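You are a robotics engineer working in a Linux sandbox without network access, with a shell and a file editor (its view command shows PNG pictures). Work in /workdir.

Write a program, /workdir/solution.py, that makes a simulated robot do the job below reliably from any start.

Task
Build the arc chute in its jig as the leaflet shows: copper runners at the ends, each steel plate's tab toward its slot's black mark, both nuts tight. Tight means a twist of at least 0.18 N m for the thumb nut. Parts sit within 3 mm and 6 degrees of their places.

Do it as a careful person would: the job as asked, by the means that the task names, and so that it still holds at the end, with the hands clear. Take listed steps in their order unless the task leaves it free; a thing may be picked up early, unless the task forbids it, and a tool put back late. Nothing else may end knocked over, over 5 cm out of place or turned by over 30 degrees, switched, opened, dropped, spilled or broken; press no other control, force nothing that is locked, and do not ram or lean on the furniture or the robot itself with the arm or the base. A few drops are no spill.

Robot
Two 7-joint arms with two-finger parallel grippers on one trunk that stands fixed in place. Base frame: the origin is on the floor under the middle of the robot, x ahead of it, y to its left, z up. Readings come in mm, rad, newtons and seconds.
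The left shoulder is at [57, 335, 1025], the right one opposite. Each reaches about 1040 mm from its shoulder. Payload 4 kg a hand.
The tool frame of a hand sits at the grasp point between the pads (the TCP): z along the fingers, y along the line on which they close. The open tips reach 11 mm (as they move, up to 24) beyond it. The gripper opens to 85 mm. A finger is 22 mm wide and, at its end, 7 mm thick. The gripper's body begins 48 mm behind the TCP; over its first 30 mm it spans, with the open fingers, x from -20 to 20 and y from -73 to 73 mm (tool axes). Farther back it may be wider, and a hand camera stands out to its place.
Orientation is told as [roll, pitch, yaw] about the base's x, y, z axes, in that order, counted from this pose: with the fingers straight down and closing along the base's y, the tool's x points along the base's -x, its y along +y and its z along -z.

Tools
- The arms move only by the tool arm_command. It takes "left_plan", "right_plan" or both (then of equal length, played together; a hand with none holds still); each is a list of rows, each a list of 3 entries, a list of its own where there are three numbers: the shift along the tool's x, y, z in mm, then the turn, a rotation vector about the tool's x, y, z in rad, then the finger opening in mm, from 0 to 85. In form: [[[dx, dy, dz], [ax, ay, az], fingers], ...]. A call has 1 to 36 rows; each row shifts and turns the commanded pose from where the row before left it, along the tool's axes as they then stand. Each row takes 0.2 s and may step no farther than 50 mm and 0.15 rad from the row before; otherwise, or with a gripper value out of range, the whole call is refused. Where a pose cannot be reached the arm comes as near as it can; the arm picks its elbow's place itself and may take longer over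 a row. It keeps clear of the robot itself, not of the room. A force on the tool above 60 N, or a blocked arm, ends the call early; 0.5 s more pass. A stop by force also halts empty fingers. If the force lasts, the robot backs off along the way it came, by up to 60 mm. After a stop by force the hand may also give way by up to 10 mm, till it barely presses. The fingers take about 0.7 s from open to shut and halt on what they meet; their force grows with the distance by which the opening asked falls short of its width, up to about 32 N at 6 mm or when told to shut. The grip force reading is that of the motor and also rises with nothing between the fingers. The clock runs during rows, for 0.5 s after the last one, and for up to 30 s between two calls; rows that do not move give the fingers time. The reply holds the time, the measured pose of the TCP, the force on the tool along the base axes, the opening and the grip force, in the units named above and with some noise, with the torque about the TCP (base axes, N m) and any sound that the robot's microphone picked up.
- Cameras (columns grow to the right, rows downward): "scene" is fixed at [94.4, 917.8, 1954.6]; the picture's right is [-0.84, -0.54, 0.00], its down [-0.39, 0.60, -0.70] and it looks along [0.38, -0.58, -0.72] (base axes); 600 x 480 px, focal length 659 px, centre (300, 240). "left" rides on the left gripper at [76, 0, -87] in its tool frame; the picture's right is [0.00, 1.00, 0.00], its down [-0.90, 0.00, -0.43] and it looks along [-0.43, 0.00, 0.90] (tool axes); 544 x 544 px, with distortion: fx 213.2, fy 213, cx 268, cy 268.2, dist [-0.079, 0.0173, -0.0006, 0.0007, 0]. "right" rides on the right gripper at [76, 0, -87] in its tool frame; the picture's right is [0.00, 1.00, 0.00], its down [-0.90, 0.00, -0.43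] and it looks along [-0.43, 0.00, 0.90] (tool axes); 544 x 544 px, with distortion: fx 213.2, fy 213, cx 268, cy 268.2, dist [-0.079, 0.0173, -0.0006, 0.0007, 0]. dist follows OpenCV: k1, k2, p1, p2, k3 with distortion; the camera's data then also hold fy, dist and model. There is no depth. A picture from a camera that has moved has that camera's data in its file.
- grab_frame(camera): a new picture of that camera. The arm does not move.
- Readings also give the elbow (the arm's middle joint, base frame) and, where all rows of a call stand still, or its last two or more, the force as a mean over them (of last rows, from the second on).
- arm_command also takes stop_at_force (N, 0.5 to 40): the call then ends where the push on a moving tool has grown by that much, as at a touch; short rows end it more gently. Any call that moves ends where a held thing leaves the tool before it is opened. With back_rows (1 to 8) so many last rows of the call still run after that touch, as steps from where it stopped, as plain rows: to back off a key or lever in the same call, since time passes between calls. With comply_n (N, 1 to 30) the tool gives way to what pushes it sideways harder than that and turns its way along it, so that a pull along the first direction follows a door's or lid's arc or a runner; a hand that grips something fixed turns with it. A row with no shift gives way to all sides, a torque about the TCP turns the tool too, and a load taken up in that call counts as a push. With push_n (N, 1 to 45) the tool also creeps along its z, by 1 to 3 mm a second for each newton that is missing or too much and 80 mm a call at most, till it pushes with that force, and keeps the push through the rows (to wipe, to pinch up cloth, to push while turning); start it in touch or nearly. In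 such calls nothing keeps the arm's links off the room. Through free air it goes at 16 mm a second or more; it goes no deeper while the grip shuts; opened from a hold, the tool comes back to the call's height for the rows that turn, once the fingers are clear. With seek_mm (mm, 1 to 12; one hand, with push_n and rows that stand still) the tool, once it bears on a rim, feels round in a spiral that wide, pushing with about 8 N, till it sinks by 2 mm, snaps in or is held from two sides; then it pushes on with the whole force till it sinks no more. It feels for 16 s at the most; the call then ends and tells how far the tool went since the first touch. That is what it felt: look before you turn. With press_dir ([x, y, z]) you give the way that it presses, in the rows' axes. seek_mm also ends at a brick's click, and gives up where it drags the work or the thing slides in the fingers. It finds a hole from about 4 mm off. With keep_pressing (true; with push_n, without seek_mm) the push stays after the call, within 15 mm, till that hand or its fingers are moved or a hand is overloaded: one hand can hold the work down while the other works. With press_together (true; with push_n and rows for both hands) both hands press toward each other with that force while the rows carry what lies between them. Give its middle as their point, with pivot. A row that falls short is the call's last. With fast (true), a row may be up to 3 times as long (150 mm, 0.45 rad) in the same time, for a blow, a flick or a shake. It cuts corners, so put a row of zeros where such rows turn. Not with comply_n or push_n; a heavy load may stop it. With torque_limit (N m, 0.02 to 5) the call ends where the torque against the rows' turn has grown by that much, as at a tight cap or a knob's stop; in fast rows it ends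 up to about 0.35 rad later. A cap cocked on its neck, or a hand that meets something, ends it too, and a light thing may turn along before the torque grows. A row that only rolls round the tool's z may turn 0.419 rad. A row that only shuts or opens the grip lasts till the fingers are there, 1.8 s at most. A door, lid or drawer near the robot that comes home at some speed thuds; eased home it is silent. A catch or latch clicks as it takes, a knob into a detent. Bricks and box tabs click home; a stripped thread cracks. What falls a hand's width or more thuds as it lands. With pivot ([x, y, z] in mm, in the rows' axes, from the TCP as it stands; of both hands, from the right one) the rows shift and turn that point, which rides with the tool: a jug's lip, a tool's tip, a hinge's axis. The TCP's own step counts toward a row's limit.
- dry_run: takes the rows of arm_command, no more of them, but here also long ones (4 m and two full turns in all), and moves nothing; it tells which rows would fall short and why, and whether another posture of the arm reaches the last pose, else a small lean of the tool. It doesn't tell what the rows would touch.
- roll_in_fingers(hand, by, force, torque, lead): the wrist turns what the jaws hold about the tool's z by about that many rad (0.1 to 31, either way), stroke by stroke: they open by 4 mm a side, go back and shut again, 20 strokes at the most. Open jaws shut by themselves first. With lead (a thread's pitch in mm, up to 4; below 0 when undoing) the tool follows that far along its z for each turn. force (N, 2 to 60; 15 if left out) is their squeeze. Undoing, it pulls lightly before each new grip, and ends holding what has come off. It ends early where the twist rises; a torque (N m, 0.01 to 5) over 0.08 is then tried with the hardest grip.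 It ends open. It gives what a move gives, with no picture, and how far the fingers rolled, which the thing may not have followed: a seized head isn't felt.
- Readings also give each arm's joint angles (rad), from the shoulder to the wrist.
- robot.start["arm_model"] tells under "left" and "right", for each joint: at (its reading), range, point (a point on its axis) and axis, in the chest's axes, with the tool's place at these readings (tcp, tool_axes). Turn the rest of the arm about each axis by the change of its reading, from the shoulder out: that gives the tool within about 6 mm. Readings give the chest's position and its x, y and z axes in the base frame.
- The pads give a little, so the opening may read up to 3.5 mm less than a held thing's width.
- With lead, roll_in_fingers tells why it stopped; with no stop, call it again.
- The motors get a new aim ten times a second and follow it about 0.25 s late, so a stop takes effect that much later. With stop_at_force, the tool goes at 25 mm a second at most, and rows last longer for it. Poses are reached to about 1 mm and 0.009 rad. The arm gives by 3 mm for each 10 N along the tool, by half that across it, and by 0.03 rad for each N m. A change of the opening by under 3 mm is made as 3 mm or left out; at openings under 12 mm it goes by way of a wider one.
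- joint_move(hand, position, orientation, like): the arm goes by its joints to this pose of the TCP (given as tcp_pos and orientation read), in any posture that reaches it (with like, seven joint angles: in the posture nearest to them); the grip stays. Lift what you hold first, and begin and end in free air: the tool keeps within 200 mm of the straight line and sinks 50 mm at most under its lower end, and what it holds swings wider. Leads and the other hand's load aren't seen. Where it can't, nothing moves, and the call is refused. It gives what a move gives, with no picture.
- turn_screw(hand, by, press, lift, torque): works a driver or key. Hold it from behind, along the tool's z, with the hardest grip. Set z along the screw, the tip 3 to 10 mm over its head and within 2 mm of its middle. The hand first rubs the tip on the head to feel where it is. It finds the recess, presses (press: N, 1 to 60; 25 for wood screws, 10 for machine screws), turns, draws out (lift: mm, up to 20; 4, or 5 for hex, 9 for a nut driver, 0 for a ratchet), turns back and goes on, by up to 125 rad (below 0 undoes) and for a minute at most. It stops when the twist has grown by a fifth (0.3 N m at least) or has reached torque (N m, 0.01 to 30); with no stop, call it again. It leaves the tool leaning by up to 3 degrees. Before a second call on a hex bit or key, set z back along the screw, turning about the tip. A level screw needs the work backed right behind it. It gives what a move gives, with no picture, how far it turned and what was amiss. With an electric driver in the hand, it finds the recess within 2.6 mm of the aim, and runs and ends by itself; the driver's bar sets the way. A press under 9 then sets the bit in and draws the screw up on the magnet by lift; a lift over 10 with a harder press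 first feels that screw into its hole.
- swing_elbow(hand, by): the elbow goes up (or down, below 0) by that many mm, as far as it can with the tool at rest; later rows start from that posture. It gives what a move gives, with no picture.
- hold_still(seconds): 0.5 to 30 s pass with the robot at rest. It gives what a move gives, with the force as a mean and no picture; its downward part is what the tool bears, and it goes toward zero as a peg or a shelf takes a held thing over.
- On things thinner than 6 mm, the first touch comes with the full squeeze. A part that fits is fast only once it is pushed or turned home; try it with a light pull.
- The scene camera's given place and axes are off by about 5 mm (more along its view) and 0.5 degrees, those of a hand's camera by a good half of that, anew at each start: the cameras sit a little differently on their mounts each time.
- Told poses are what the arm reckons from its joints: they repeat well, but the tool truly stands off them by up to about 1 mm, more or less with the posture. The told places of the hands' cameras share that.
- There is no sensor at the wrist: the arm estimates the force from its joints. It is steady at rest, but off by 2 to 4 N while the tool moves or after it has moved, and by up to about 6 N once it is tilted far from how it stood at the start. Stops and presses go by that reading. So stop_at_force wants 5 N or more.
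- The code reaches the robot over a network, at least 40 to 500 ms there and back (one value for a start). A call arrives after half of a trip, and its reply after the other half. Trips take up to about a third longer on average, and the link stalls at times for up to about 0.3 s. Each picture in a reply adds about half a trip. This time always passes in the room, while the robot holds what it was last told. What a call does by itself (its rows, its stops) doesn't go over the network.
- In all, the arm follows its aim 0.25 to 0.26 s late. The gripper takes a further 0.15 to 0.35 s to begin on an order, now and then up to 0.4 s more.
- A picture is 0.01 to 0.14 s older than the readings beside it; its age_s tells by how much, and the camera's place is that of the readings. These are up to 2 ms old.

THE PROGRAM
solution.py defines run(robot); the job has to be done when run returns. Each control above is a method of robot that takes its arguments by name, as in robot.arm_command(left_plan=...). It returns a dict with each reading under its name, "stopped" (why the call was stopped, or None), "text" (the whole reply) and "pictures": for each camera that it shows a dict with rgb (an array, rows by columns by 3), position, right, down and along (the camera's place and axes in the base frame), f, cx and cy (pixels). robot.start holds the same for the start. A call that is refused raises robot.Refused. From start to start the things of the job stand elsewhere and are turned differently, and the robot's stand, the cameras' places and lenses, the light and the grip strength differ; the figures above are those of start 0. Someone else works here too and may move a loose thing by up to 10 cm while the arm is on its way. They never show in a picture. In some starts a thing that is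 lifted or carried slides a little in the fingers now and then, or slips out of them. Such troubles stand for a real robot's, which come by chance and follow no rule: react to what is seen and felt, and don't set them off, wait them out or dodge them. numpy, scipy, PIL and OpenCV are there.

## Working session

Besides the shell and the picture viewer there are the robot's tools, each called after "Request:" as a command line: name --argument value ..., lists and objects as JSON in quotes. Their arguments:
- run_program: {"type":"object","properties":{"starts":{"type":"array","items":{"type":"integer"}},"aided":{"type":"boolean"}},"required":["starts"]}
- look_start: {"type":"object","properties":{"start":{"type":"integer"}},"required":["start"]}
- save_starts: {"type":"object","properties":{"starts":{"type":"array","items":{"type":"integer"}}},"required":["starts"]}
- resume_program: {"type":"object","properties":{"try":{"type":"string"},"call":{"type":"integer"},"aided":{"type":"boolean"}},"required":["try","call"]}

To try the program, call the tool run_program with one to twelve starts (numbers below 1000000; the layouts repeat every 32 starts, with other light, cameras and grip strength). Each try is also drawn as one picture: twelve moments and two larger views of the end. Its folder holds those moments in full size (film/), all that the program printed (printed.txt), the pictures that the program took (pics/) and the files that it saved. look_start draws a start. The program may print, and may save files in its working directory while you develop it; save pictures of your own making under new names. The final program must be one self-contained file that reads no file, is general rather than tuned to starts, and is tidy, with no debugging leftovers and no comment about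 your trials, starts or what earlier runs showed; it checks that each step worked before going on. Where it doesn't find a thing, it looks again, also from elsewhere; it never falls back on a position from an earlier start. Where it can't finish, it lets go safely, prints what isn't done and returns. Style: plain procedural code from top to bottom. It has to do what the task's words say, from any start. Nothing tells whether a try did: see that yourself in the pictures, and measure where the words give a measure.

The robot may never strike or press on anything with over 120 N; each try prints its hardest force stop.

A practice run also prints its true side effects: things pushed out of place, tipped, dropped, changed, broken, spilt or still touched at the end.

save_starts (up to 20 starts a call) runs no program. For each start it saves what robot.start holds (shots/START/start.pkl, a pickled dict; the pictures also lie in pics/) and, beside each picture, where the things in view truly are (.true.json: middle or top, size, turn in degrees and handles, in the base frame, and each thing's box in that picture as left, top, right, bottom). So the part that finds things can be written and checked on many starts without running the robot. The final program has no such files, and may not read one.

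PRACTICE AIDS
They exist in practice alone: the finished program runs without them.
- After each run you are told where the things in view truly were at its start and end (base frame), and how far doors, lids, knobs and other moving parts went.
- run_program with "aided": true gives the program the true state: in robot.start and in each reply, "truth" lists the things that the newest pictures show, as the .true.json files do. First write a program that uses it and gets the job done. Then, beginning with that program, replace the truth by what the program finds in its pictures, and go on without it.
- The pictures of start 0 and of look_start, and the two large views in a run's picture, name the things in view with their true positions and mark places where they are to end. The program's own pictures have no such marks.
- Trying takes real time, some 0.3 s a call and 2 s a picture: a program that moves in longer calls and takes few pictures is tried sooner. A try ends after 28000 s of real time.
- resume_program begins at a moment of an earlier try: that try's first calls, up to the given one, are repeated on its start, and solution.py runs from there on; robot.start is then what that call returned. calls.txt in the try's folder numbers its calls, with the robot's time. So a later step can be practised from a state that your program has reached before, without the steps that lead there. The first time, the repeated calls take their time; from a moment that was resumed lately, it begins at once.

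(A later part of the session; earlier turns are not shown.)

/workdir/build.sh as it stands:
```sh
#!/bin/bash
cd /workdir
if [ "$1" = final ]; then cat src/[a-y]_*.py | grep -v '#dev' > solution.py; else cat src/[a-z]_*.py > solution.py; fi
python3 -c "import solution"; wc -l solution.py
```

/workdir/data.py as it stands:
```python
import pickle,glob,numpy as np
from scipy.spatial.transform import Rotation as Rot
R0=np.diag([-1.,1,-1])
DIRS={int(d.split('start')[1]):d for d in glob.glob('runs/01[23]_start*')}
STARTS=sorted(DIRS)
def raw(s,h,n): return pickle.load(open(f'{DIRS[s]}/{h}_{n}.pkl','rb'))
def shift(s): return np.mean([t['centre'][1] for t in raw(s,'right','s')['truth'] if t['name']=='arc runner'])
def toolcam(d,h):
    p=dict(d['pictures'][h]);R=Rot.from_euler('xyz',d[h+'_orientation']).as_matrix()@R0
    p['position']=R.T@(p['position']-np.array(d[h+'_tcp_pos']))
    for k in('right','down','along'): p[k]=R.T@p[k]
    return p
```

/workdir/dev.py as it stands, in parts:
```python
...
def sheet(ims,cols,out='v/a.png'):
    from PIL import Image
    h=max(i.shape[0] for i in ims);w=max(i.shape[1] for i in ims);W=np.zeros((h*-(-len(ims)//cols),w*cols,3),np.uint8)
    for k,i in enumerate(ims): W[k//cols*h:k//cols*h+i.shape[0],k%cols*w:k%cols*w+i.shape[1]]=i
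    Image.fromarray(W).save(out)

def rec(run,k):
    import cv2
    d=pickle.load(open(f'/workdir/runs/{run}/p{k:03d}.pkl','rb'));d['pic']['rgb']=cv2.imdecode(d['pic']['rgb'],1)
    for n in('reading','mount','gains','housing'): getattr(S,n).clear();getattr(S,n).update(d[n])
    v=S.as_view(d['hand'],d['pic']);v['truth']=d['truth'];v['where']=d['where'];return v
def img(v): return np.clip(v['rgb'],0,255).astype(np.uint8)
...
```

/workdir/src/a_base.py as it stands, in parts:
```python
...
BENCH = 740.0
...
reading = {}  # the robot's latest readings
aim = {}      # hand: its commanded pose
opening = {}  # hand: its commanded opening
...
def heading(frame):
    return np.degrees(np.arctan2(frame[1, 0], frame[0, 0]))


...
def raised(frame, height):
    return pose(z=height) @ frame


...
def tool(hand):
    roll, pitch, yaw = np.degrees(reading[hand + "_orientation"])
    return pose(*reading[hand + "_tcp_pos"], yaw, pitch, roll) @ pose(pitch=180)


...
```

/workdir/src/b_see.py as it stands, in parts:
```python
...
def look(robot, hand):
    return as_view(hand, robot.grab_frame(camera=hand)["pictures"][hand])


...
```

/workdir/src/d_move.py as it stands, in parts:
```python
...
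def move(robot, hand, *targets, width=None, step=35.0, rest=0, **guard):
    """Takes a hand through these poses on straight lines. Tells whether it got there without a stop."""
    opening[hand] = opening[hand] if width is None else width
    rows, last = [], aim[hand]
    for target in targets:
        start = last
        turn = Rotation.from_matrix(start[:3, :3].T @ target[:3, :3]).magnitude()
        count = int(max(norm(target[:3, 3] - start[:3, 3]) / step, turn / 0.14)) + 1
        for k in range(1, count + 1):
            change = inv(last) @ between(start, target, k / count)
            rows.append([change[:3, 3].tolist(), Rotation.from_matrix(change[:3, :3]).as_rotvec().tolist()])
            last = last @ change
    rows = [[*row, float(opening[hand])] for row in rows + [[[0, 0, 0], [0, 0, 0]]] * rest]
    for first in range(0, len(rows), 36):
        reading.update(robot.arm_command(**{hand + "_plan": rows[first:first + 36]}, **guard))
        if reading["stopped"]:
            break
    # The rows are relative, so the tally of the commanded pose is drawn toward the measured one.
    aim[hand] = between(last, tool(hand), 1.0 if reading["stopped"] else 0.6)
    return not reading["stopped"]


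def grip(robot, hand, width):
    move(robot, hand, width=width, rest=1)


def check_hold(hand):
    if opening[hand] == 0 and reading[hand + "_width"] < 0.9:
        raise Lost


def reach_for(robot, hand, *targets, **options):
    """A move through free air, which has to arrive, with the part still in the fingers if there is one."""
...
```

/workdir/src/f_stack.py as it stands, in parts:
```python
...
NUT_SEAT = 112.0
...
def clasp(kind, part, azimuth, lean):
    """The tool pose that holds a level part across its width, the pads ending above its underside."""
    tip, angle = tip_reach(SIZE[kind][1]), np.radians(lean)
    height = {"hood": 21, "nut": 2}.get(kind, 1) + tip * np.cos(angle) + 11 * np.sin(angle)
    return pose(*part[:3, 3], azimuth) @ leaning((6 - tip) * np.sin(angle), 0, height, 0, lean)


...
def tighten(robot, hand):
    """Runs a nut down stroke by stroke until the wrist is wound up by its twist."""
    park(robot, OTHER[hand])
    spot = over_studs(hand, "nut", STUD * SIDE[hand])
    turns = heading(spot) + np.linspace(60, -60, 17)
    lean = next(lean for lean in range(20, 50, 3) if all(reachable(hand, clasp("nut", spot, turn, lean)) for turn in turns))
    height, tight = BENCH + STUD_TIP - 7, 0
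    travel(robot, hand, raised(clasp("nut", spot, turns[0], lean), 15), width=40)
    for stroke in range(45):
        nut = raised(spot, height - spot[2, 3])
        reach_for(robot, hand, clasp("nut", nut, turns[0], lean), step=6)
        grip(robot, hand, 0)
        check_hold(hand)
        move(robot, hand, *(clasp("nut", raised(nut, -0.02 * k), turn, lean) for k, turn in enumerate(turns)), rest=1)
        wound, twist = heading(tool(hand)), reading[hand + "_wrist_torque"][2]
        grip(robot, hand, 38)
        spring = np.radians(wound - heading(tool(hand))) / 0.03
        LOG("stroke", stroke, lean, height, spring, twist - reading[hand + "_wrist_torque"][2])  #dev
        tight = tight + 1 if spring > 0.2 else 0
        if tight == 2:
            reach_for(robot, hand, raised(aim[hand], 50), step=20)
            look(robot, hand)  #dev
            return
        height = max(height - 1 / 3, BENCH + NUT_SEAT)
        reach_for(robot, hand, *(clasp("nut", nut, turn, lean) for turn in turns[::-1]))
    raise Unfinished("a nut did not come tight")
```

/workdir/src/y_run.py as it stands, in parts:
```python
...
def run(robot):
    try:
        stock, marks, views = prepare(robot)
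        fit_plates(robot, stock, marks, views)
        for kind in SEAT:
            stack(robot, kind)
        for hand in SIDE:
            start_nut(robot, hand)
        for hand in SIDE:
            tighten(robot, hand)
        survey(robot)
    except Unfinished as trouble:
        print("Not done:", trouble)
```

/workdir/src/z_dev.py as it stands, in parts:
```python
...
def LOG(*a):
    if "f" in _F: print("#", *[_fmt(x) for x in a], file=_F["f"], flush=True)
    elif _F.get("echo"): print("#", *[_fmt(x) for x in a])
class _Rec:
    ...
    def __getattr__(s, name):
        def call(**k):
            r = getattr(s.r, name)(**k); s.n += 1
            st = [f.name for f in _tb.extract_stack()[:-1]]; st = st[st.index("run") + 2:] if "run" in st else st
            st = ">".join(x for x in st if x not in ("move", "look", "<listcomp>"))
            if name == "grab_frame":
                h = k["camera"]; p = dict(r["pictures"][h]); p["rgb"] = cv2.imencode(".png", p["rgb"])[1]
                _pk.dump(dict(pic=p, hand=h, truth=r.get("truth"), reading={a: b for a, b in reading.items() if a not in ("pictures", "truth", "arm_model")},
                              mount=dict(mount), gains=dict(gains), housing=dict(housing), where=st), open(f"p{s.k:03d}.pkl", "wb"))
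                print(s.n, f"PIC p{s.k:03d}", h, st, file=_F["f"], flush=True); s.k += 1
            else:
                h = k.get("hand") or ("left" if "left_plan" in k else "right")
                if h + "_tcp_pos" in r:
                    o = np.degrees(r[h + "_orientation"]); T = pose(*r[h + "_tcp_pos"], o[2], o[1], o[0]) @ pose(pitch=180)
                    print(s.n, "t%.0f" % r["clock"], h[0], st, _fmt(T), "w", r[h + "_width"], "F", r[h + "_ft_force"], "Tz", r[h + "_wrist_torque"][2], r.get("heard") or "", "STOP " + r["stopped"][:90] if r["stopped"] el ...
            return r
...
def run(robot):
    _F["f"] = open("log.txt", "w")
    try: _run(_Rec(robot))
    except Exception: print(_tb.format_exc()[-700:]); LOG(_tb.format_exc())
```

View /workdir/runs/016_start0/film.png

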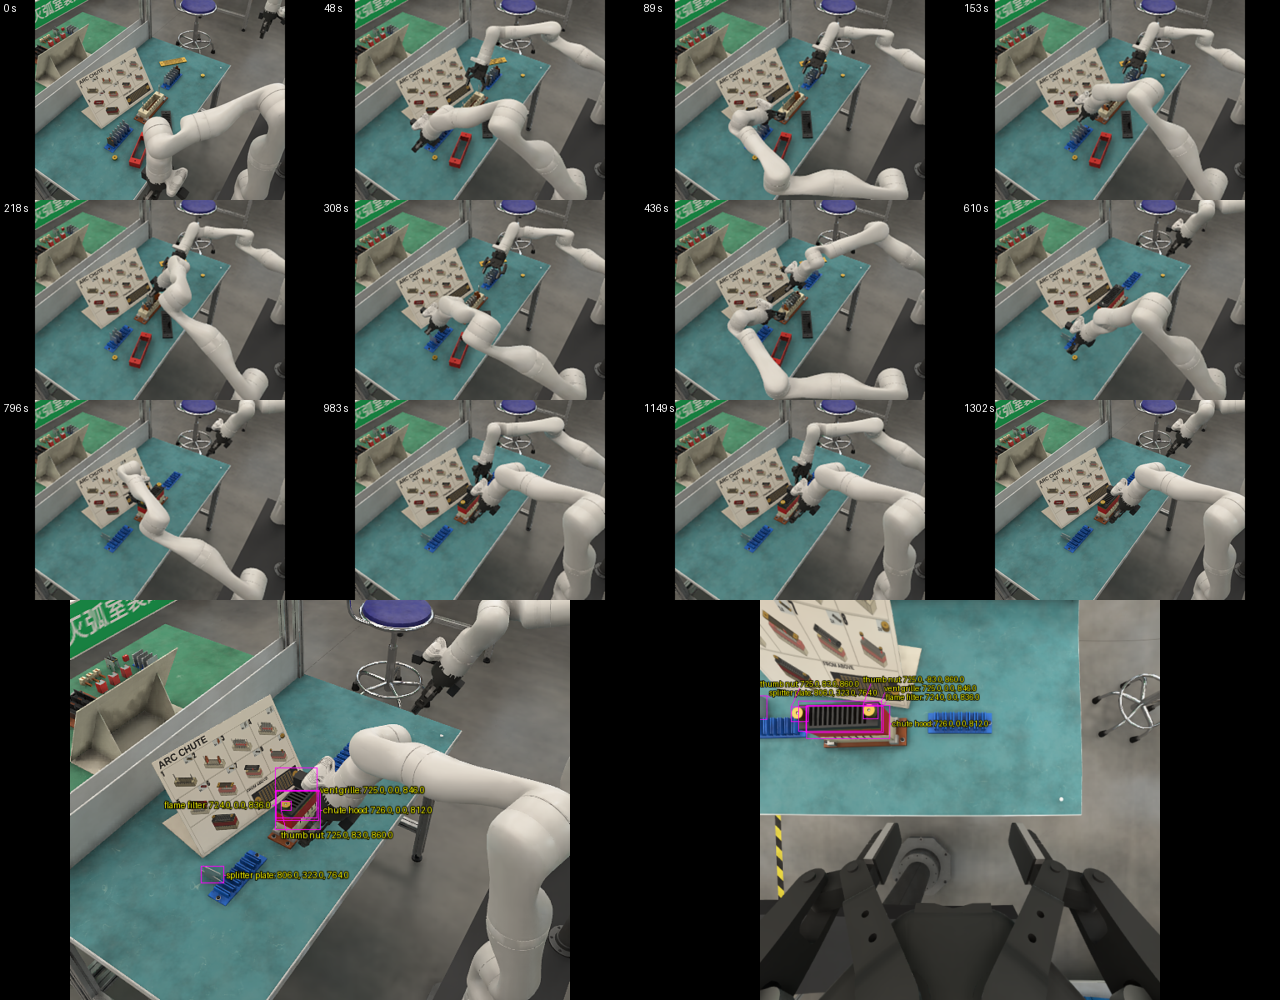

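```bash
cd /workdir; L=runs/016_start0/log.txt; grep -A16 "plan filter <842" $L | grep -v "# find" | cut -c1-150|head -9; grep -A12 LOST $L | grep PIC; cat > t1.py <<'E'
from dev import *
import cv2,re
L=open('runs/016_start0/log.txt').read()
k=int(re.search(r'LOST.*?PIC p(\d+)',L,re.S).group(1))
ims=[cv2.resize(img(rec('016_start0',j))[60:400,100:440],None,fx=2,fy=2) for j in (k,k+1,k+2,k+3,k+15,k+16)]
sheet(ims,3)
E
python3 t1.py
```

```text
# plan filter <842.5 -452.5 740.0 | 48.0 0.0 0.0> 8.82 {'hand': 'right', 'turn': 0, 'lean': 40, 'offset': 0, 'width': np.float64(74.0), 'direct': np.T
235 t516 r stack>take>travel>reach_for <836.3 -459.7 879.2 | 47.9 -40.2 179.9> w 85.3 F [-0.3, 0.1, 0.3] Tz -0.09  
236 PIC p049 right stack>take
# refine filter [-1.00 -0.44 1.15] 1.00
237 t518 r stack>take>reach_for <836.5 -461.3 808.7 | 49.1 -40.2 179.9> w 74.1 F [1.9, 0.2, -0.5] Tz 0.08  
238 t520 r stack>take <836.2 -460.0 766.6 | 49.0 -40.3 -179.9> w 74.4 F [-0.6, -0.1, 2.9] Tz -0.06  
239 t522 r stack>take>grip <837.4 -459.9 773.2 | 49.4 -40.7 179.5> w 0.0 F [-0.3, 0.2, 12.0] Tz -0.04  
240 t524 r stack>take>grip <837.5 -459.8 772.8 | 49.3 -40.7 179.5> w 74.4 F [0.1, -1.5, -0.7] Tz 0.01  
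241 t525 l stack>take>survey>park>travel>reach_for <509.8 270.6 1079.9 | -0.2 -25.2 180.0> w 85.3 F [-0.5, -0.8, -0.3] Tz -0.02  
138 PIC p026 left fit_plates
139 PIC p027 right fit_plates
142 PIC p028 left fit_plates>survey
143 PIC p029 right fit_plates>survey
```

View /workdir/v/a.png

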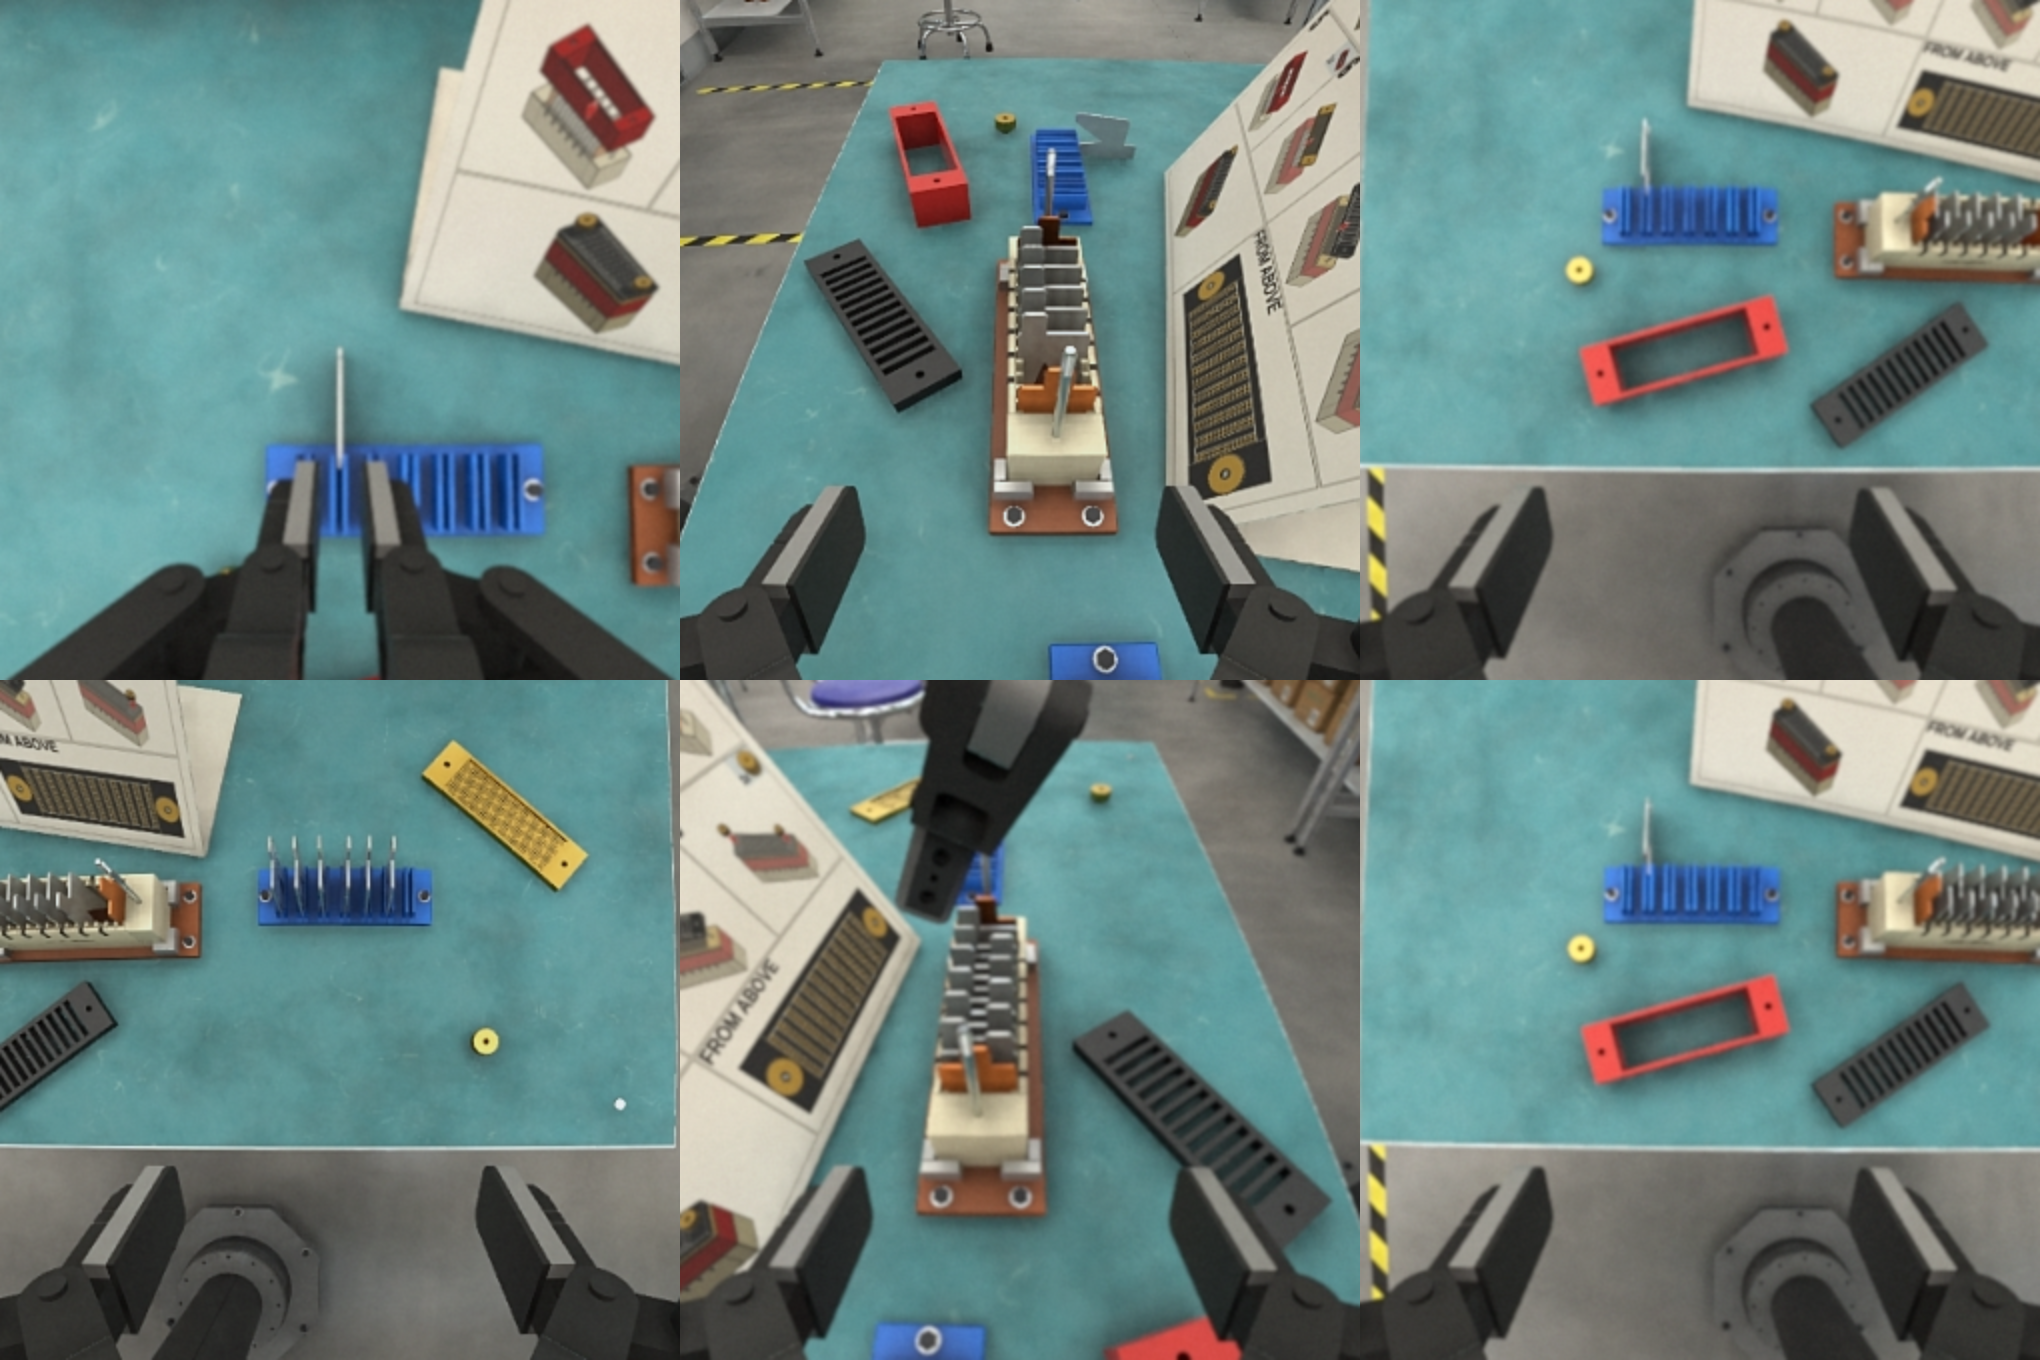

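```bash
cd /workdir; python3 - <<'E'
s=open('src/d_move.py').read()
s=s.replace('''    """Takes a hand through these poses on straight lines. Tells whether it got there without a stop."""
    opening[hand] = opening[hand] if width is None else width
    rows, last = [], aim[hand]
''','''    """Sets the fingers, then takes the hand through these poses. Tells whether it got there without a stop."""
    still = [[0, 0, 0], [0, 0, 0]]
    rows, last = [still] * (width is not None), aim[hand]
    opening[hand] = opening[hand] if width is None else width
''').replace("rows + [[[0, 0, 0], [0, 0, 0]]] * rest","rows + [still] * rest").replace("    move(robot, hand, width=width, rest=1)","    move(robot, hand, width=width)")
open('src/d_move.py','w').write(s)
s=open('src/f_stack.py').read()
a=s.index('    for stroke in range(45):')
s=s[:a]+'''    reach_for(robot, hand, clasp("nut", raised(spot, height - spot[2, 3]), turns[0], lean), step=6)

    def twist():
        values = []
        for _ in range(6):
            reading.update(robot.hold_still(seconds=0.5))
            values.append([reading[hand + "_wrist_torque"][2], np.radians(heading(tool(hand))) / 0.03])
        return np.mean(values, axis=0), np.std(values, axis=0)

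    for stroke in range(30):
        nut = raised(spot, height - spot[2, 3])
        move(robot, hand, *(clasp("nut", raised(nut, -0.02 * k), turn, lean) for k, turn in enumerate(turns[1:])), width=0)
        check_hold(hand)
        if stroke in (3, 10, 27, 28, 29):
            wound, sd = twist()
            force = reading[hand + "_finger_force"]
            grip(robot, hand, 38)
            LOG("stroke", stroke, lean, wound - twist()[0], sd, force)
        height = max(height - 1 / 3, BENCH + NUT_SEAT)
        nut = raised(spot, height - spot[2, 3])
        reach_for(robot, hand, *(clasp("nut", nut, turn, lean) for turn in turns[-2::-1]), width=38)
    reach_for(robot, hand, raised(aim[hand], 50), step=20)
    look(robot, hand)


'''
open('src/f_stack.py','w').write(s)
s=open('src/z_dev.py').read()
s=s.replace('''if h + "_tcp_pos" in r:''','''if h + "_tcp_pos" in r and name != "hold_still":''').replace("format_exc()[-700:]","format_exc()[-300:]")
open('src/z_dev.py','w').write(s)
s=open('src/y_run.py').read()
s=s.replace('''        print("Not done:", trouble)''','''        print("Not done:", trouble)
        LOG("UNFINISHED", trouble)  #dev''')
open('src/y_run.py','w').write(s)
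E
./build.sh
cat > rep.py <<'E'
import sys,glob,re,pickle
for d in sorted(glob.glob(f'/workdir/runs/{sys.argv[1]}_start*'),key=lambda d:int(d.split('start')[1])):
    L=open(d+'/log.txt').read().split('\n');out=[];last=''
    for l in L:
        if l[:1].isdigit() and 'PIC' not in l: last=l
        short=lambda l:re.sub(r' F \[.*?STOP.*?\): ',' STOP ',l).replace('fit_plates>','').replace('>reach_for','')[:125]
        if 'STOP' in l and not re.search(r'turn_plate <.*force on|start_nut>thread <.*force on',l): out.append(short(l))
        m=re.match(r'# measure \[.*?\] \S+ \[(.*?)\] (\S+)',l)
        if m and (max(abs(float(x)) for x in m.group(1).split())>3 or float(m.group(2))<.6): out.append(f'{last.split()[0]} {last.split()[3].split(">")[1]} slid [{m.group(1)}] {m.group(2)}')
        if re.match(r'# (UNFIN|Traceback|NOTE)|\w+Error',l): out.append(last.split()[0]+' '+l[:200])
        if l.startswith('# stand') and abs(float(l.split()[-1][:-1]))>2: out.append(last.split()[0]+' '+l)
        if l.startswith('# entered') and l.split()[3]!='0': out.append(l)
        if l.startswith('# plan') and 'False' in l: out.append(re.sub(r"np\.\w+|[{}'():]",'',l))
        if l.startswith('# refine') and (float(l.split()[-1])<.52): out.append(l)
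    print('==',d.split('/')[-1],last.split()[:2],' '.join(re.findall(r'stroke \d+ \d+ \[(\S+ \S+)\]','\n'.join(L))).replace('0.','.') if 's' in sys.argv[2:] else '')
    for o in out: print('  ',o)
E
```

```text
929 solution.py
```

Request:
run_program --starts '[1,2,5,8,9,12,17,19,20,26,29,30]' --aided true

```text
start 1: the program ran to its end; ended at 754 s after 327 calls; force stops 0; side effects: none; picture: runs/017_start1/film.png
truly, at the start (base frame, mm): arc runner middle [750.0, 395.0, 784.0], turned -90.0 degrees; splitter plate middle [750.0, 373.0, 784.0], turned -90.0 degrees; splitter plate middle [750.0, 351.0, 784.0], turned -90.0 degrees; splitter plate middle [750.0, 331.0, 784.0], turned -90.0 degrees; splitter plate middle [750.0, 309.0, 784.0], turned -90.0 degrees; splitter plate middle [750.0, 287.0, 784.0], turned -90.0 degrees; splitter plate middle [750.0, 265.0, 784.0], turned -90.0 degrees; splitter plate middle [750.0, -163.0, 784.0], turned -90.0 degrees; splitter plate middle [750.0, -185.0, 784.0], turned -90.0 degrees; splitter plate middle [750.0, -207.0, 784.0], turned -90.0 degrees; splitter plate middle [750.0, -231.0, 784.0], turned -90.0 degrees; splitter plate middle [750.0, -251.0, 784.0], turned -90.0 degrees; splitter plate middle [750.0, -275.0, 784.0], turned -90.0 degrees; arc runner middle [750.0, -295.0, 784.0], turned -90.0 degrees; chute hood middle [603.0, 260.0, 759.0], turned 65.0 degrees; flame filter middle [624.0, -269.0, 744.0], turned -90.0 degrees
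truly, at the end (base frame, mm): arc runner middle [753.0, -110.0, 741.0], turned 175.0 degrees; chute hood middle [724.0, 50.0, 812.0], turned -90.0 degrees; flame filter middle [726.0, 49.0, 836.0], turned -90.0 degrees; vent grille middle [725.0, 51.0, 846.0], turned 90.0 degrees; thumb nut middle [725.0, 133.0, 866.0], turned -20.0 degrees; thumb nut middle [725.0, -33.0, 866.0], turned 73.0 degrees; chute housing middle [725.0, 50.0, 807.0], turned -90.0 degrees; leaflet middle [925.0, -73.0, 873.0], turned -97.0 degrees
Not done: the left arm fell short of its aim

start 2: the program ran to its end; ended at 67 s after 24 calls; force stops 0; side effects: none; picture: runs/017_start2/film.png
truly, at the start (base frame, mm): arc runner middle [750.0, 345.0, 784.0], turned -90.0 degrees; splitter plate middle [750.0, 323.0, 784.0], turned -90.0 degrees; splitter plate middle [750.0, 301.0, 784.0], turned -90.0 degrees; splitter plate middle [750.0, 281.0, 784.0], turned -90.0 degrees; splitter plate middle [750.0, 259.0, 784.0], turned -90.0 degrees; splitter plate middle [750.0, 237.0, 784.0], turned -90.0 degrees; splitter plate middle [750.0, 215.0, 784.0], turned -90.0 degrees; splitter plate middle [750.0, -213.0, 784.0], turned -90.0 degrees; splitter plate middle [750.0, -235.0, 784.0], turned -90.0 degrees; splitter plate middle [750.0, -257.0, 784.0], turned -90.0 degrees; splitter plate middle [750.0, -281.0, 784.0], turned -90.0 degrees; splitter plate middle [750.0, -301.0, 784.0], turned -90.0 degrees; splitter plate middle [750.0, -325.0, 784.0], turned -90.0 degrees; arc runner middle [750.0, -345.0, 784.0], turned -90.0 degrees; chute hood middle [670.0, 531.0, 759.0], turned 157.0 degrees; flame filter middle [608.0, -116.0, 744.0], turned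 -112.0 degrees
truly, at the end (base frame, mm): arc runner middle [750.0, 345.0, 784.0], turned -90.0 degrees; splitter plate middle [750.0, 323.0, 784.0], turned -90.0 degrees; splitter plate middle [750.0, 301.0, 784.0], turned -90.0 degrees; splitter plate middle [750.0, 281.0, 784.0], turned -90.0 degrees; splitter plate middle [750.0, 259.0, 784.0], turned -90.0 degrees; splitter plate middle [750.0, 237.0, 784.0], turned -90.0 degrees; splitter plate middle [750.0, 215.0, 784.0], turned -90.0 degrees; splitter plate middle [750.0, -213.0, 784.0], turned -90.0 degrees; splitter plate middle [750.0, -235.0, 784.0], turned -90.0 degrees; splitter plate middle [750.0, -257.0, 784.0], turned -90.0 degrees; splitter plate middle [750.0, -281.0, 784.0], turned -90.0 degrees; splitter plate middle [750.0, -301.0, 784.0], turned -90.0 degrees; splitter plate middle [750.0, -325.0, 784.0], turned -90.0 degrees; arc runner middle [750.0, -345.0, 784.0], turned -90.0 degrees; chute hood middle [670.0, 531.0, 759.0], turned 157.0 degrees; flame filter middle [608.0, -116.0, 744.0], turned -112.0 degrees
 873, in prepare
    travel(robot, hand, rack @ leaning(-40, 150 * side, 175, 0, 30), rest=1)
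                        ~~~~~^~~~~~~~~~~~~~~~~~~~~~~~~~~~~~~~~~~~~~
ValueError: matmul: Input operand 0 does not have enough dimensions (has 0, gufunc core with signature (n?,k),(k,m?)->(n?,m?) requires 1)

start 5: the program ran to its end; ended at 66 s after 24 calls; force stops 0; side effects: none; picture: runs/017_start5/film.png
truly, at the start (base frame, mm): arc runner middle [750.0, 345.0, 784.0], turned -90.0 degrees; splitter plate middle [750.0, 323.0, 784.0], turned -90.0 degrees; splitter plate middle [750.0, 301.0, 784.0], turned -90.0 degrees; splitter plate middle [750.0, 281.0, 784.0], turned -90.0 degrees; splitter plate middle [750.0, 259.0, 784.0], turned -90.0 degrees; splitter plate middle [750.0, 237.0, 784.0], turned -90.0 degrees; splitter plate middle [750.0, 215.0, 784.0], turned -90.0 degrees; splitter plate middle [750.0, -213.0, 784.0], turned -90.0 degrees; splitter plate middle [750.0, -235.0, 784.0], turned -90.0 degrees; splitter plate middle [750.0, -257.0, 784.0], turned -90.0 degrees; splitter plate middle [750.0, -281.0, 784.0], turned -90.0 degrees; splitter plate middle [750.0, -301.0, 784.0], turned -90.0 degrees; splitter plate middle [750.0, -325.0, 784.0], turned -90.0 degrees; arc runner middle [750.0, -345.0, 784.0], turned -90.0 degrees; chute hood middle [593.0, 238.0, 759.0], turned 32.0 degrees; flame filter middle [551.0, -319.0, 744.0], turned -77.0 degrees
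truly, at the end (base frame, mm): arc runner middle [750.0, 345.0, 784.0], turned -90.0 degrees; splitter plate middle [750.0, 323.0, 784.0], turned -90.0 degrees; splitter plate middle [750.0, 301.0, 784.0], turned -90.0 degrees; splitter plate middle [750.0, 281.0, 784.0], turned -90.0 degrees; splitter plate middle [750.0, 259.0, 784.0], turned -90.0 degrees; splitter plate middle [750.0, 237.0, 784.0], turned -90.0 degrees; splitter plate middle [750.0, 215.0, 784.0], turned -90.0 degrees; splitter plate middle [750.0, -213.0, 784.0], turned -90.0 degrees; splitter plate middle [750.0, -235.0, 784.0], turned -90.0 degrees; splitter plate middle [750.0, -257.0, 784.0], turned -90.0 degrees; splitter plate middle [750.0, -281.0, 784.0], turned -90.0 degrees; splitter plate middle [750.0, -301.0, 784.0], turned -90.0 degrees; splitter plate middle [750.0, -325.0, 784.0], turned -90.0 degrees; arc runner middle [750.0, -345.0, 784.0], turned -90.0 degrees; chute hood middle [593.0, 238.0, 759.0], turned 32.0 degrees; flame filter middle [551.0, -319.0, 744.0], turned -77.0 degrees
 873, in prepare
    travel(robot, hand, rack @ leaning(-40, 150 * side, 175, 0, 30), rest=1)
                        ~~~~~^~~~~~~~~~~~~~~~~~~~~~~~~~~~~~~~~~~~~~
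ValueError: matmul: Input operand 0 does not have enough dimensions (has 0, gufunc core with signature (n?,k),(k,m?)->(n?,m?) requires 1)

start 8: the program ran to its end; ended at 1623 s after 632 calls; force stops 0; side effects: none; picture: runs/017_start8/film.png
truly, at the start (base frame, mm): arc runner middle [750.0, 345.0, 784.0], turned -90.0 degrees; splitter plate middle [750.0, 323.0, 784.0], turned -90.0 degrees; splitter plate middle [750.0, 301.0, 784.0], turned -90.0 degrees; splitter plate middle [750.0, 281.0, 784.0], turned -90.0 degrees; splitter plate middle [750.0, 259.0, 784.0], turned -90.0 degrees; splitter plate middle [750.0, 237.0, 784.0], turned -90.0 degrees; splitter plate middle [750.0, 215.0, 784.0], turned -90.0 degrees; splitter plate middle [750.0, -213.0, 784.0], turned -90.0 degrees; splitter plate middle [750.0, -235.0, 784.0], turned -90.0 degrees; splitter plate middle [750.0, -257.0, 784.0], turned -90.0 degrees; splitter plate middle [750.0, -281.0, 784.0], turned -90.0 degrees; splitter plate middle [750.0, -301.0, 784.0], turned -90.0 degrees; splitter plate middle [750.0, -325.0, 784.0], turned -90.0 degrees; arc runner middle [750.0, -345.0, 784.0], turned -90.0 degrees; chute hood middle [651.0, 320.0, 759.0], turned -72.0 degrees; flame filter middle [608.0, -430.0, 744.0], turned -52.0 degrees
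truly, at the end (base frame, mm): chute hood middle [725.0, 0.0, 812.0], turned -90.0 degrees; flame filter middle [725.0, 0.0, 836.0], turned 90.0 degrees; vent grille middle [724.0, 0.0, 846.0], turned 90.0 degrees; thumb nut middle [725.0, 83.0, 860.0], turned -27.0 degrees; thumb nut middle [725.0, -83.0, 860.0], turned -134.0 degrees

start 9: the program ran to its end; ended at 1486 s after 612 calls; force stops 0; side effects: none; picture: runs/017_start9/film.png
truly, at the start (base frame, mm): arc runner middle [750.0, 345.0, 784.0], turned -90.0 degrees; splitter plate middle [750.0, 323.0, 784.0], turned -90.0 degrees; splitter plate middle [750.0, 301.0, 784.0], turned -90.0 degrees; splitter plate middle [750.0, 281.0, 784.0], turned -90.0 degrees; splitter plate middle [750.0, 259.0, 784.0], turned -90.0 degrees; splitter plate middle [750.0, 237.0, 784.0], turned -90.0 degrees; splitter plate middle [750.0, 215.0, 784.0], turned -90.0 degrees; splitter plate middle [750.0, -213.0, 784.0], turned -90.0 degrees; splitter plate middle [750.0, -235.0, 784.0], turned -90.0 degrees; splitter plate middle [750.0, -257.0, 784.0], turned -90.0 degrees; splitter plate middle [750.0, -281.0, 784.0], turned -90.0 degrees; splitter plate middle [750.0, -301.0, 784.0], turned -90.0 degrees; splitter plate middle [750.0, -325.0, 784.0], turned -90.0 degrees; arc runner middle [750.0, -345.0, 784.0], turned -90.0 degrees; chute hood middle [602.0, 214.0, 759.0], turned -94.0 degrees; flame filter middle [551.0, -287.0, 744.0], turned 64.0 degrees
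truly, at the end (base frame, mm): chute hood middle [725.0, 0.0, 812.0], turned -90.0 degrees; flame filter middle [725.0, -1.0, 836.0], turned 90.0 degrees; vent grille middle [725.0, -1.0, 846.0], turned -91.0 degrees; thumb nut middle [725.0, 83.0, 860.0], turned -75.0 degrees; thumb nut middle [725.0, -83.0, 860.0], turned 63.0 degrees

start 12: the program ran to its end; ended at 1536 s after 614 calls; force stops 0; side effects: none; picture: runs/017_start12/film.png
truly, at the start (base frame, mm): arc runner middle [750.0, 295.0, 784.0], turned -90.0 degrees; splitter plate middle [750.0, 273.0, 784.0], turned -90.0 degrees; splitter plate middle [750.0, 251.0, 784.0], turned -90.0 degrees; splitter plate middle [750.0, 231.0, 784.0], turned -90.0 degrees; splitter plate middle [750.0, 209.0, 784.0], turned -90.0 degrees; splitter plate middle [750.0, 187.0, 784.0], turned -90.0 degrees; splitter plate middle [750.0, 165.0, 784.0], turned -90.0 degrees; splitter plate middle [750.0, -263.0, 784.0], turned -90.0 degrees; splitter plate middle [750.0, -285.0, 784.0], turned -90.0 degrees; splitter plate middle [750.0, -307.0, 784.0], turned -90.0 degrees; splitter plate middle [750.0, -331.0, 784.0], turned -90.0 degrees; splitter plate middle [750.0, -351.0, 784.0], turned -90.0 degrees; splitter plate middle [750.0, -375.0, 784.0], turned -90.0 degrees; arc runner middle [750.0, -395.0, 784.0], turned -90.0 degrees; chute hood middle [610.0, 221.0, 759.0], turned 84.0 degrees; flame filter middle [592.0, -328.0, 744.0], turned 134.0 degrees
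truly, at the end (base frame, mm): chute hood middle [726.0, -50.0, 812.0], turned 90.0 degrees; flame filter middle [725.0, -51.0, 836.0], turned -90.0 degrees; vent grille middle [724.0, -50.0, 846.0], turned 90.0 degrees; thumb nut middle [725.0, 33.0, 860.0], turned 168.0 degrees; thumb nut middle [725.0, -133.0, 860.0], turned 30.0 degrees; chute housing middle [725.0, -50.0, 807.0], turned -90.0 degrees

start 17: the program ran to its end; ended at 530 s after 225 calls; force stops 0; side effects: chute plate4 is still touched; chute plate11 is still touched; picture: runs/017_start17/film.png
truly, at the start (base frame, mm): arc runner middle [750.0, 245.0, 784.0], turned -90.0 degrees; splitter plate middle [750.0, 223.0, 784.0], turned -90.0 degrees; splitter plate middle [750.0, 201.0, 784.0], turned -90.0 degrees; splitter plate middle [750.0, 181.0, 784.0], turned -90.0 degrees; splitter plate middle [750.0, 159.0, 784.0], turned -90.0 degrees; splitter plate middle [750.0, 137.0, 784.0], turned -90.0 degrees; splitter plate middle [750.0, 115.0, 784.0], turned -90.0 degrees; splitter plate middle [750.0, -313.0, 784.0], turned -90.0 degrees; splitter plate middle [750.0, -335.0, 784.0], turned -90.0 degrees; splitter plate middle [750.0, -357.0, 784.0], turned -90.0 degrees; splitter plate middle [750.0, -381.0, 784.0], turned -90.0 degrees; splitter plate middle [750.0, -401.0, 784.0], turned -90.0 degrees; splitter plate middle [750.0, -425.0, 784.0], turned -90.0 degrees; arc runner middle [750.0, -445.0, 784.0], turned -90.0 degrees; chute hood middle [662.0, 213.0, 759.0], turned -93.0 degrees; flame filter middle [629.0, -339.0, 744.0], turned -98.0 degrees
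truly, at the end (base frame, mm): arc runner middle [725.0, -36.0, 791.0], turned -90.0 degrees; splitter plate middle [725.0, -146.0, 791.0], turned 90.0 degrees; splitter plate middle [725.0, -125.0, 791.0], turned 90.0 degrees; splitter plate middle [725.0, -105.0, 791.0], turned 90.0 degrees; splitter plate middle [724.0, -84.0, 802.0], turned 89.0 degrees; splitter plate middle [725.0, -66.0, 791.0], turned 90.0 degrees; splitter plate middle [623.0, 88.0, 741.0], turned 134.0 degrees; splitter plate middle [725.0, -155.0, 791.0], turned -90.0 degrees; splitter plate middle [725.0, -136.0, 791.0], turned -90.0 degrees; splitter plate middle [725.0, -115.0, 791.0], turned -90.0 degrees; splitter plate middle [725.0, -96.0, 791.0], turned -90.0 degrees; splitter plate middle [725.0, -76.0, 819.0], turned -90.0 degrees; splitter plate middle [750.0, -425.0, 784.0], turned -90.0 degrees; arc runner middle [725.0, -166.0, 791.0], turned -90.0 degrees; chute hood middle [662.0, 213.0, 759.0], turned -93.0 degrees; flame filter middle [629.0, -339.0, 744.0], turned -98.0 degrees
Not done: a plate would not enter its slot

start 19: the program ran to its end; ended at 1445 s after 602 calls; force stops 0; side effects: none; picture: runs/017_start19/film.png
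truly, at the start (base frame, mm): arc runner middle [750.0, 345.0, 784.0], turned -90.0 degrees; splitter plate middle [750.0, 323.0, 784.0], turned -90.0 degrees; splitter plate middle [750.0, 301.0, 784.0], turned -90.0 degrees; splitter plate middle [750.0, 281.0, 784.0], turned -90.0 degrees; splitter plate middle [750.0, 259.0, 784.0], turned -90.0 degrees; splitter plate middle [750.0, 237.0, 784.0], turned -90.0 degrees; splitter plate middle [750.0, 215.0, 784.0], turned -90.0 degrees; splitter plate middle [750.0, -213.0, 784.0], turned -90.0 degrees; splitter plate middle [750.0, -235.0, 784.0], turned -90.0 degrees; splitter plate middle [750.0, -257.0, 784.0], turned -90.0 degrees; splitter plate middle [750.0, -281.0, 784.0], turned -90.0 degrees; splitter plate middle [750.0, -301.0, 784.0], turned -90.0 degrees; splitter plate middle [750.0, -325.0, 784.0], turned -90.0 degrees; arc runner middle [750.0, -345.0, 784.0], turned -90.0 degrees; chute hood middle [728.0, 483.0, 759.0], turned 152.0 degrees; flame filter middle [607.0, -279.0, 744.0], turned -44.0 degrees
truly, at the end (base frame, mm): chute hood middle [726.0, 0.0, 812.0], turned 90.0 degrees; flame filter middle [725.0, -1.0, 836.0], turned 90.0 degrees; vent grille middle [726.0, -1.0, 846.0], turned -90.0 degrees; thumb nut middle [725.0, 83.0, 860.0], turned 44.0 degrees; thumb nut middle [725.0, -83.0, 860.0], turned -173.0 degrees

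start 20: the program ran to its end; ended at 1601 s after 653 calls; force stops 0; side effects: none; picture: runs/017_start20/film.png
truly, at the start (base frame, mm): arc runner middle [750.0, 345.0, 784.0], turned -90.0 degrees; splitter plate middle [750.0, 323.0, 784.0], turned -90.0 degrees; splitter plate middle [750.0, 301.0, 784.0], turned -90.0 degrees; splitter plate middle [750.0, 281.0, 784.0], turned -90.0 degrees; splitter plate middle [750.0, 259.0, 784.0], turned -90.0 degrees; splitter plate middle [750.0, 237.0, 784.0], turned -90.0 degrees; splitter plate middle [750.0, 215.0, 784.0], turned -90.0 degrees; splitter plate middle [750.0, -213.0, 784.0], turned -90.0 degrees; splitter plate middle [750.0, -235.0, 784.0], turned -90.0 degrees; splitter plate middle [750.0, -257.0, 784.0], turned -90.0 degrees; splitter plate middle [750.0, -281.0, 784.0], turned -90.0 degrees; splitter plate middle [750.0, -301.0, 784.0], turned -90.0 degrees; splitter plate middle [750.0, -325.0, 784.0], turned -90.0 degrees; arc runner middle [750.0, -345.0, 784.0], turned -90.0 degrees; chute hood middle [590.0, 158.0, 759.0], turned -68.0 degrees; flame filter middle [672.0, -244.0, 744.0], turned 88.0 degrees
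truly, at the end (base frame, mm): splitter plate middle [652.0, 185.0, 741.0], turned -100.0 degrees; chute hood middle [725.0, 0.0, 812.0], turned -91.0 degrees; flame filter middle [724.0, -1.0, 836.0], turned 90.0 degrees; vent grille middle [725.0, -1.0, 846.0], turned 89.0 degrees; thumb nut middle [725.0, 83.0, 860.0], turned -130.0 degrees; thumb nut middle [725.0, -83.0, 860.0], turned 63.0 degrees

start 26: the program ran to its end; ended at 878 s after 381 calls; force stops 0; side effects: chute nut0 is still touched; picture: runs/017_start26/film.png
truly, at the start (base frame, mm): arc runner middle [750.0, 345.0, 784.0], turned -90.0 degrees; splitter plate middle [750.0, 323.0, 784.0], turned -90.0 degrees; splitter plate middle [750.0, 301.0, 784.0], turned -90.0 degrees; splitter plate middle [750.0, 281.0, 784.0], turned -90.0 degrees; splitter plate middle [750.0, 259.0, 784.0], turned -90.0 degrees; splitter plate middle [750.0, 237.0, 784.0], turned -90.0 degrees; splitter plate middle [750.0, 215.0, 784.0], turned -90.0 degrees; splitter plate middle [750.0, -213.0, 784.0], turned -90.0 degrees; splitter plate middle [750.0, -235.0, 784.0], turned -90.0 degrees; splitter plate middle [750.0, -257.0, 784.0], turned -90.0 degrees; splitter plate middle [750.0, -281.0, 784.0], turned -90.0 degrees; splitter plate middle [750.0, -301.0, 784.0], turned -90.0 degrees; splitter plate middle [750.0, -325.0, 784.0], turned -90.0 degrees; arc runner middle [750.0, -345.0, 784.0], turned -90.0 degrees; chute hood middle [549.0, 235.0, 759.0], turned 101.0 degrees; flame filter middle [600.0, -201.0, 744.0], turned 25.0 degrees
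truly, at the end (base frame, mm): chute hood middle [726.0, 1.0, 812.0], turned 90.0 degrees; flame filter middle [724.0, 1.0, 836.0], turned 90.0 degrees; vent grille middle [724.0, 1.0, 846.0], turned 90.0 degrees; thumb nut middle [726.0, 84.0, 889.0], turned -146.0 degrees; thumb nut middle [841.0, -342.0, 748.0], turned -71.0 degrees; chute housing middle [725.0, 0.0, 807.0], turned -90.0 degrees; leaflet middle [999.0, -105.0, 873.0], turned -84.0 degrees
Not done: the nut would not go over the studs

start 29: the program ran to its end; ended at 1469 s after 612 calls; force stops 0; side effects: none; picture: runs/017_start29/film.png
truly, at the start (base frame, mm): arc runner middle [750.0, 345.0, 784.0], turned -90.0 degrees; splitter plate middle [750.0, 323.0, 784.0], turned -90.0 degrees; splitter plate middle [750.0, 301.0, 784.0], turned -90.0 degrees; splitter plate middle [750.0, 281.0, 784.0], turned -90.0 degrees; splitter plate middle [750.0, 259.0, 784.0], turned -90.0 degrees; splitter plate middle [750.0, 237.0, 784.0], turned -90.0 degrees; splitter plate middle [750.0, 215.0, 784.0], turned -90.0 degrees; splitter plate middle [750.0, -213.0, 784.0], turned -90.0 degrees; splitter plate middle [750.0, -235.0, 784.0], turned -90.0 degrees; splitter plate middle [750.0, -257.0, 784.0], turned -90.0 degrees; splitter plate middle [750.0, -281.0, 784.0], turned -90.0 degrees; splitter plate middle [750.0, -301.0, 784.0], turned -90.0 degrees; splitter plate middle [750.0, -325.0, 784.0], turned -90.0 degrees; arc runner middle [750.0, -345.0, 784.0], turned -90.0 degrees; chute hood middle [833.0, 451.0, 759.0], turned 158.0 degrees; flame filter middle [640.0, -538.0, 744.0], turned 38.0 degrees
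truly, at the end (base frame, mm): splitter plate middle [732.0, -141.0, 751.0], turned -90.0 degrees; splitter plate middle [754.0, -323.0, 784.0], turned -90.0 degrees; chute hood middle [726.0, -1.0, 812.0], turned 90.0 degrees; flame filter middle [726.0, 0.0, 836.0], turned 90.0 degrees; vent grille middle [726.0, -1.0, 846.0], turned 90.0 degrees; thumb nut middle [725.0, 83.0, 860.0], turned -94.0 degrees; thumb nut middle [725.0, -83.0, 860.0], turned -125.0 degrees

start 30: the program ran to its end; ended at 576 s after 260 calls; force stops 0; side effects: none; picture: runs/017_start30/film.png
truly, at the start (base frame, mm): arc runner middle [750.0, 345.0, 784.0], turned -90.0 degrees; splitter plate middle [750.0, 323.0, 784.0], turned -90.0 degrees; splitter plate middle [750.0, 301.0, 784.0], turned -90.0 degrees; splitter plate middle [750.0, 281.0, 784.0], turned -90.0 degrees; splitter plate middle [750.0, 259.0, 784.0], turned -90.0 degrees; splitter plate middle [750.0, 237.0, 784.0], turned -90.0 degrees; splitter plate middle [750.0, 215.0, 784.0], turned -90.0 degrees; splitter plate middle [750.0, -213.0, 784.0], turned -90.0 degrees; splitter plate middle [750.0, -235.0, 784.0], turned -90.0 degrees; splitter plate middle [750.0, -257.0, 784.0], turned -90.0 degrees; splitter plate middle [750.0, -281.0, 784.0], turned -90.0 degrees; splitter plate middle [750.0, -301.0, 784.0], turned -90.0 degrees; splitter plate middle [750.0, -325.0, 784.0], turned -90.0 degrees; arc runner middle [750.0, -345.0, 784.0], turned -90.0 degrees; chute hood middle [599.0, 359.0, 759.0], turned -96.0 degrees; flame filter middle [920.0, -424.0, 744.0], turned 154.0 degrees
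truly, at the end (base frame, mm): splitter plate middle [754.0, 323.0, 784.0], turned -90.0 degrees; splitter plate middle [582.0, 322.0, 741.0], turned -161.0 degrees; chute hood middle [725.0, -1.0, 812.0], turned 90.0 degrees; flame filter middle [726.0, -1.0, 836.0], turned -90.0 degrees; vent grille middle [551.0, -6.0, 746.0], turned 98.0 degrees; thumb nut middle [569.0, 501.0, 748.0], turned -2.0 degrees; thumb nut middle [554.0, -420.0, 748.0], turned -95.0 degrees; chute housing middle [725.0, -1.0, 807.0], turned -90.0 degrees; leaflet middle [985.0, -11.0, 873.0], turned -92.0 degrees
Not done: the left arm was stopped on its way: stopped in row 5 (left hand): the held thing left the tool; the commanded pose is now the measured one
```

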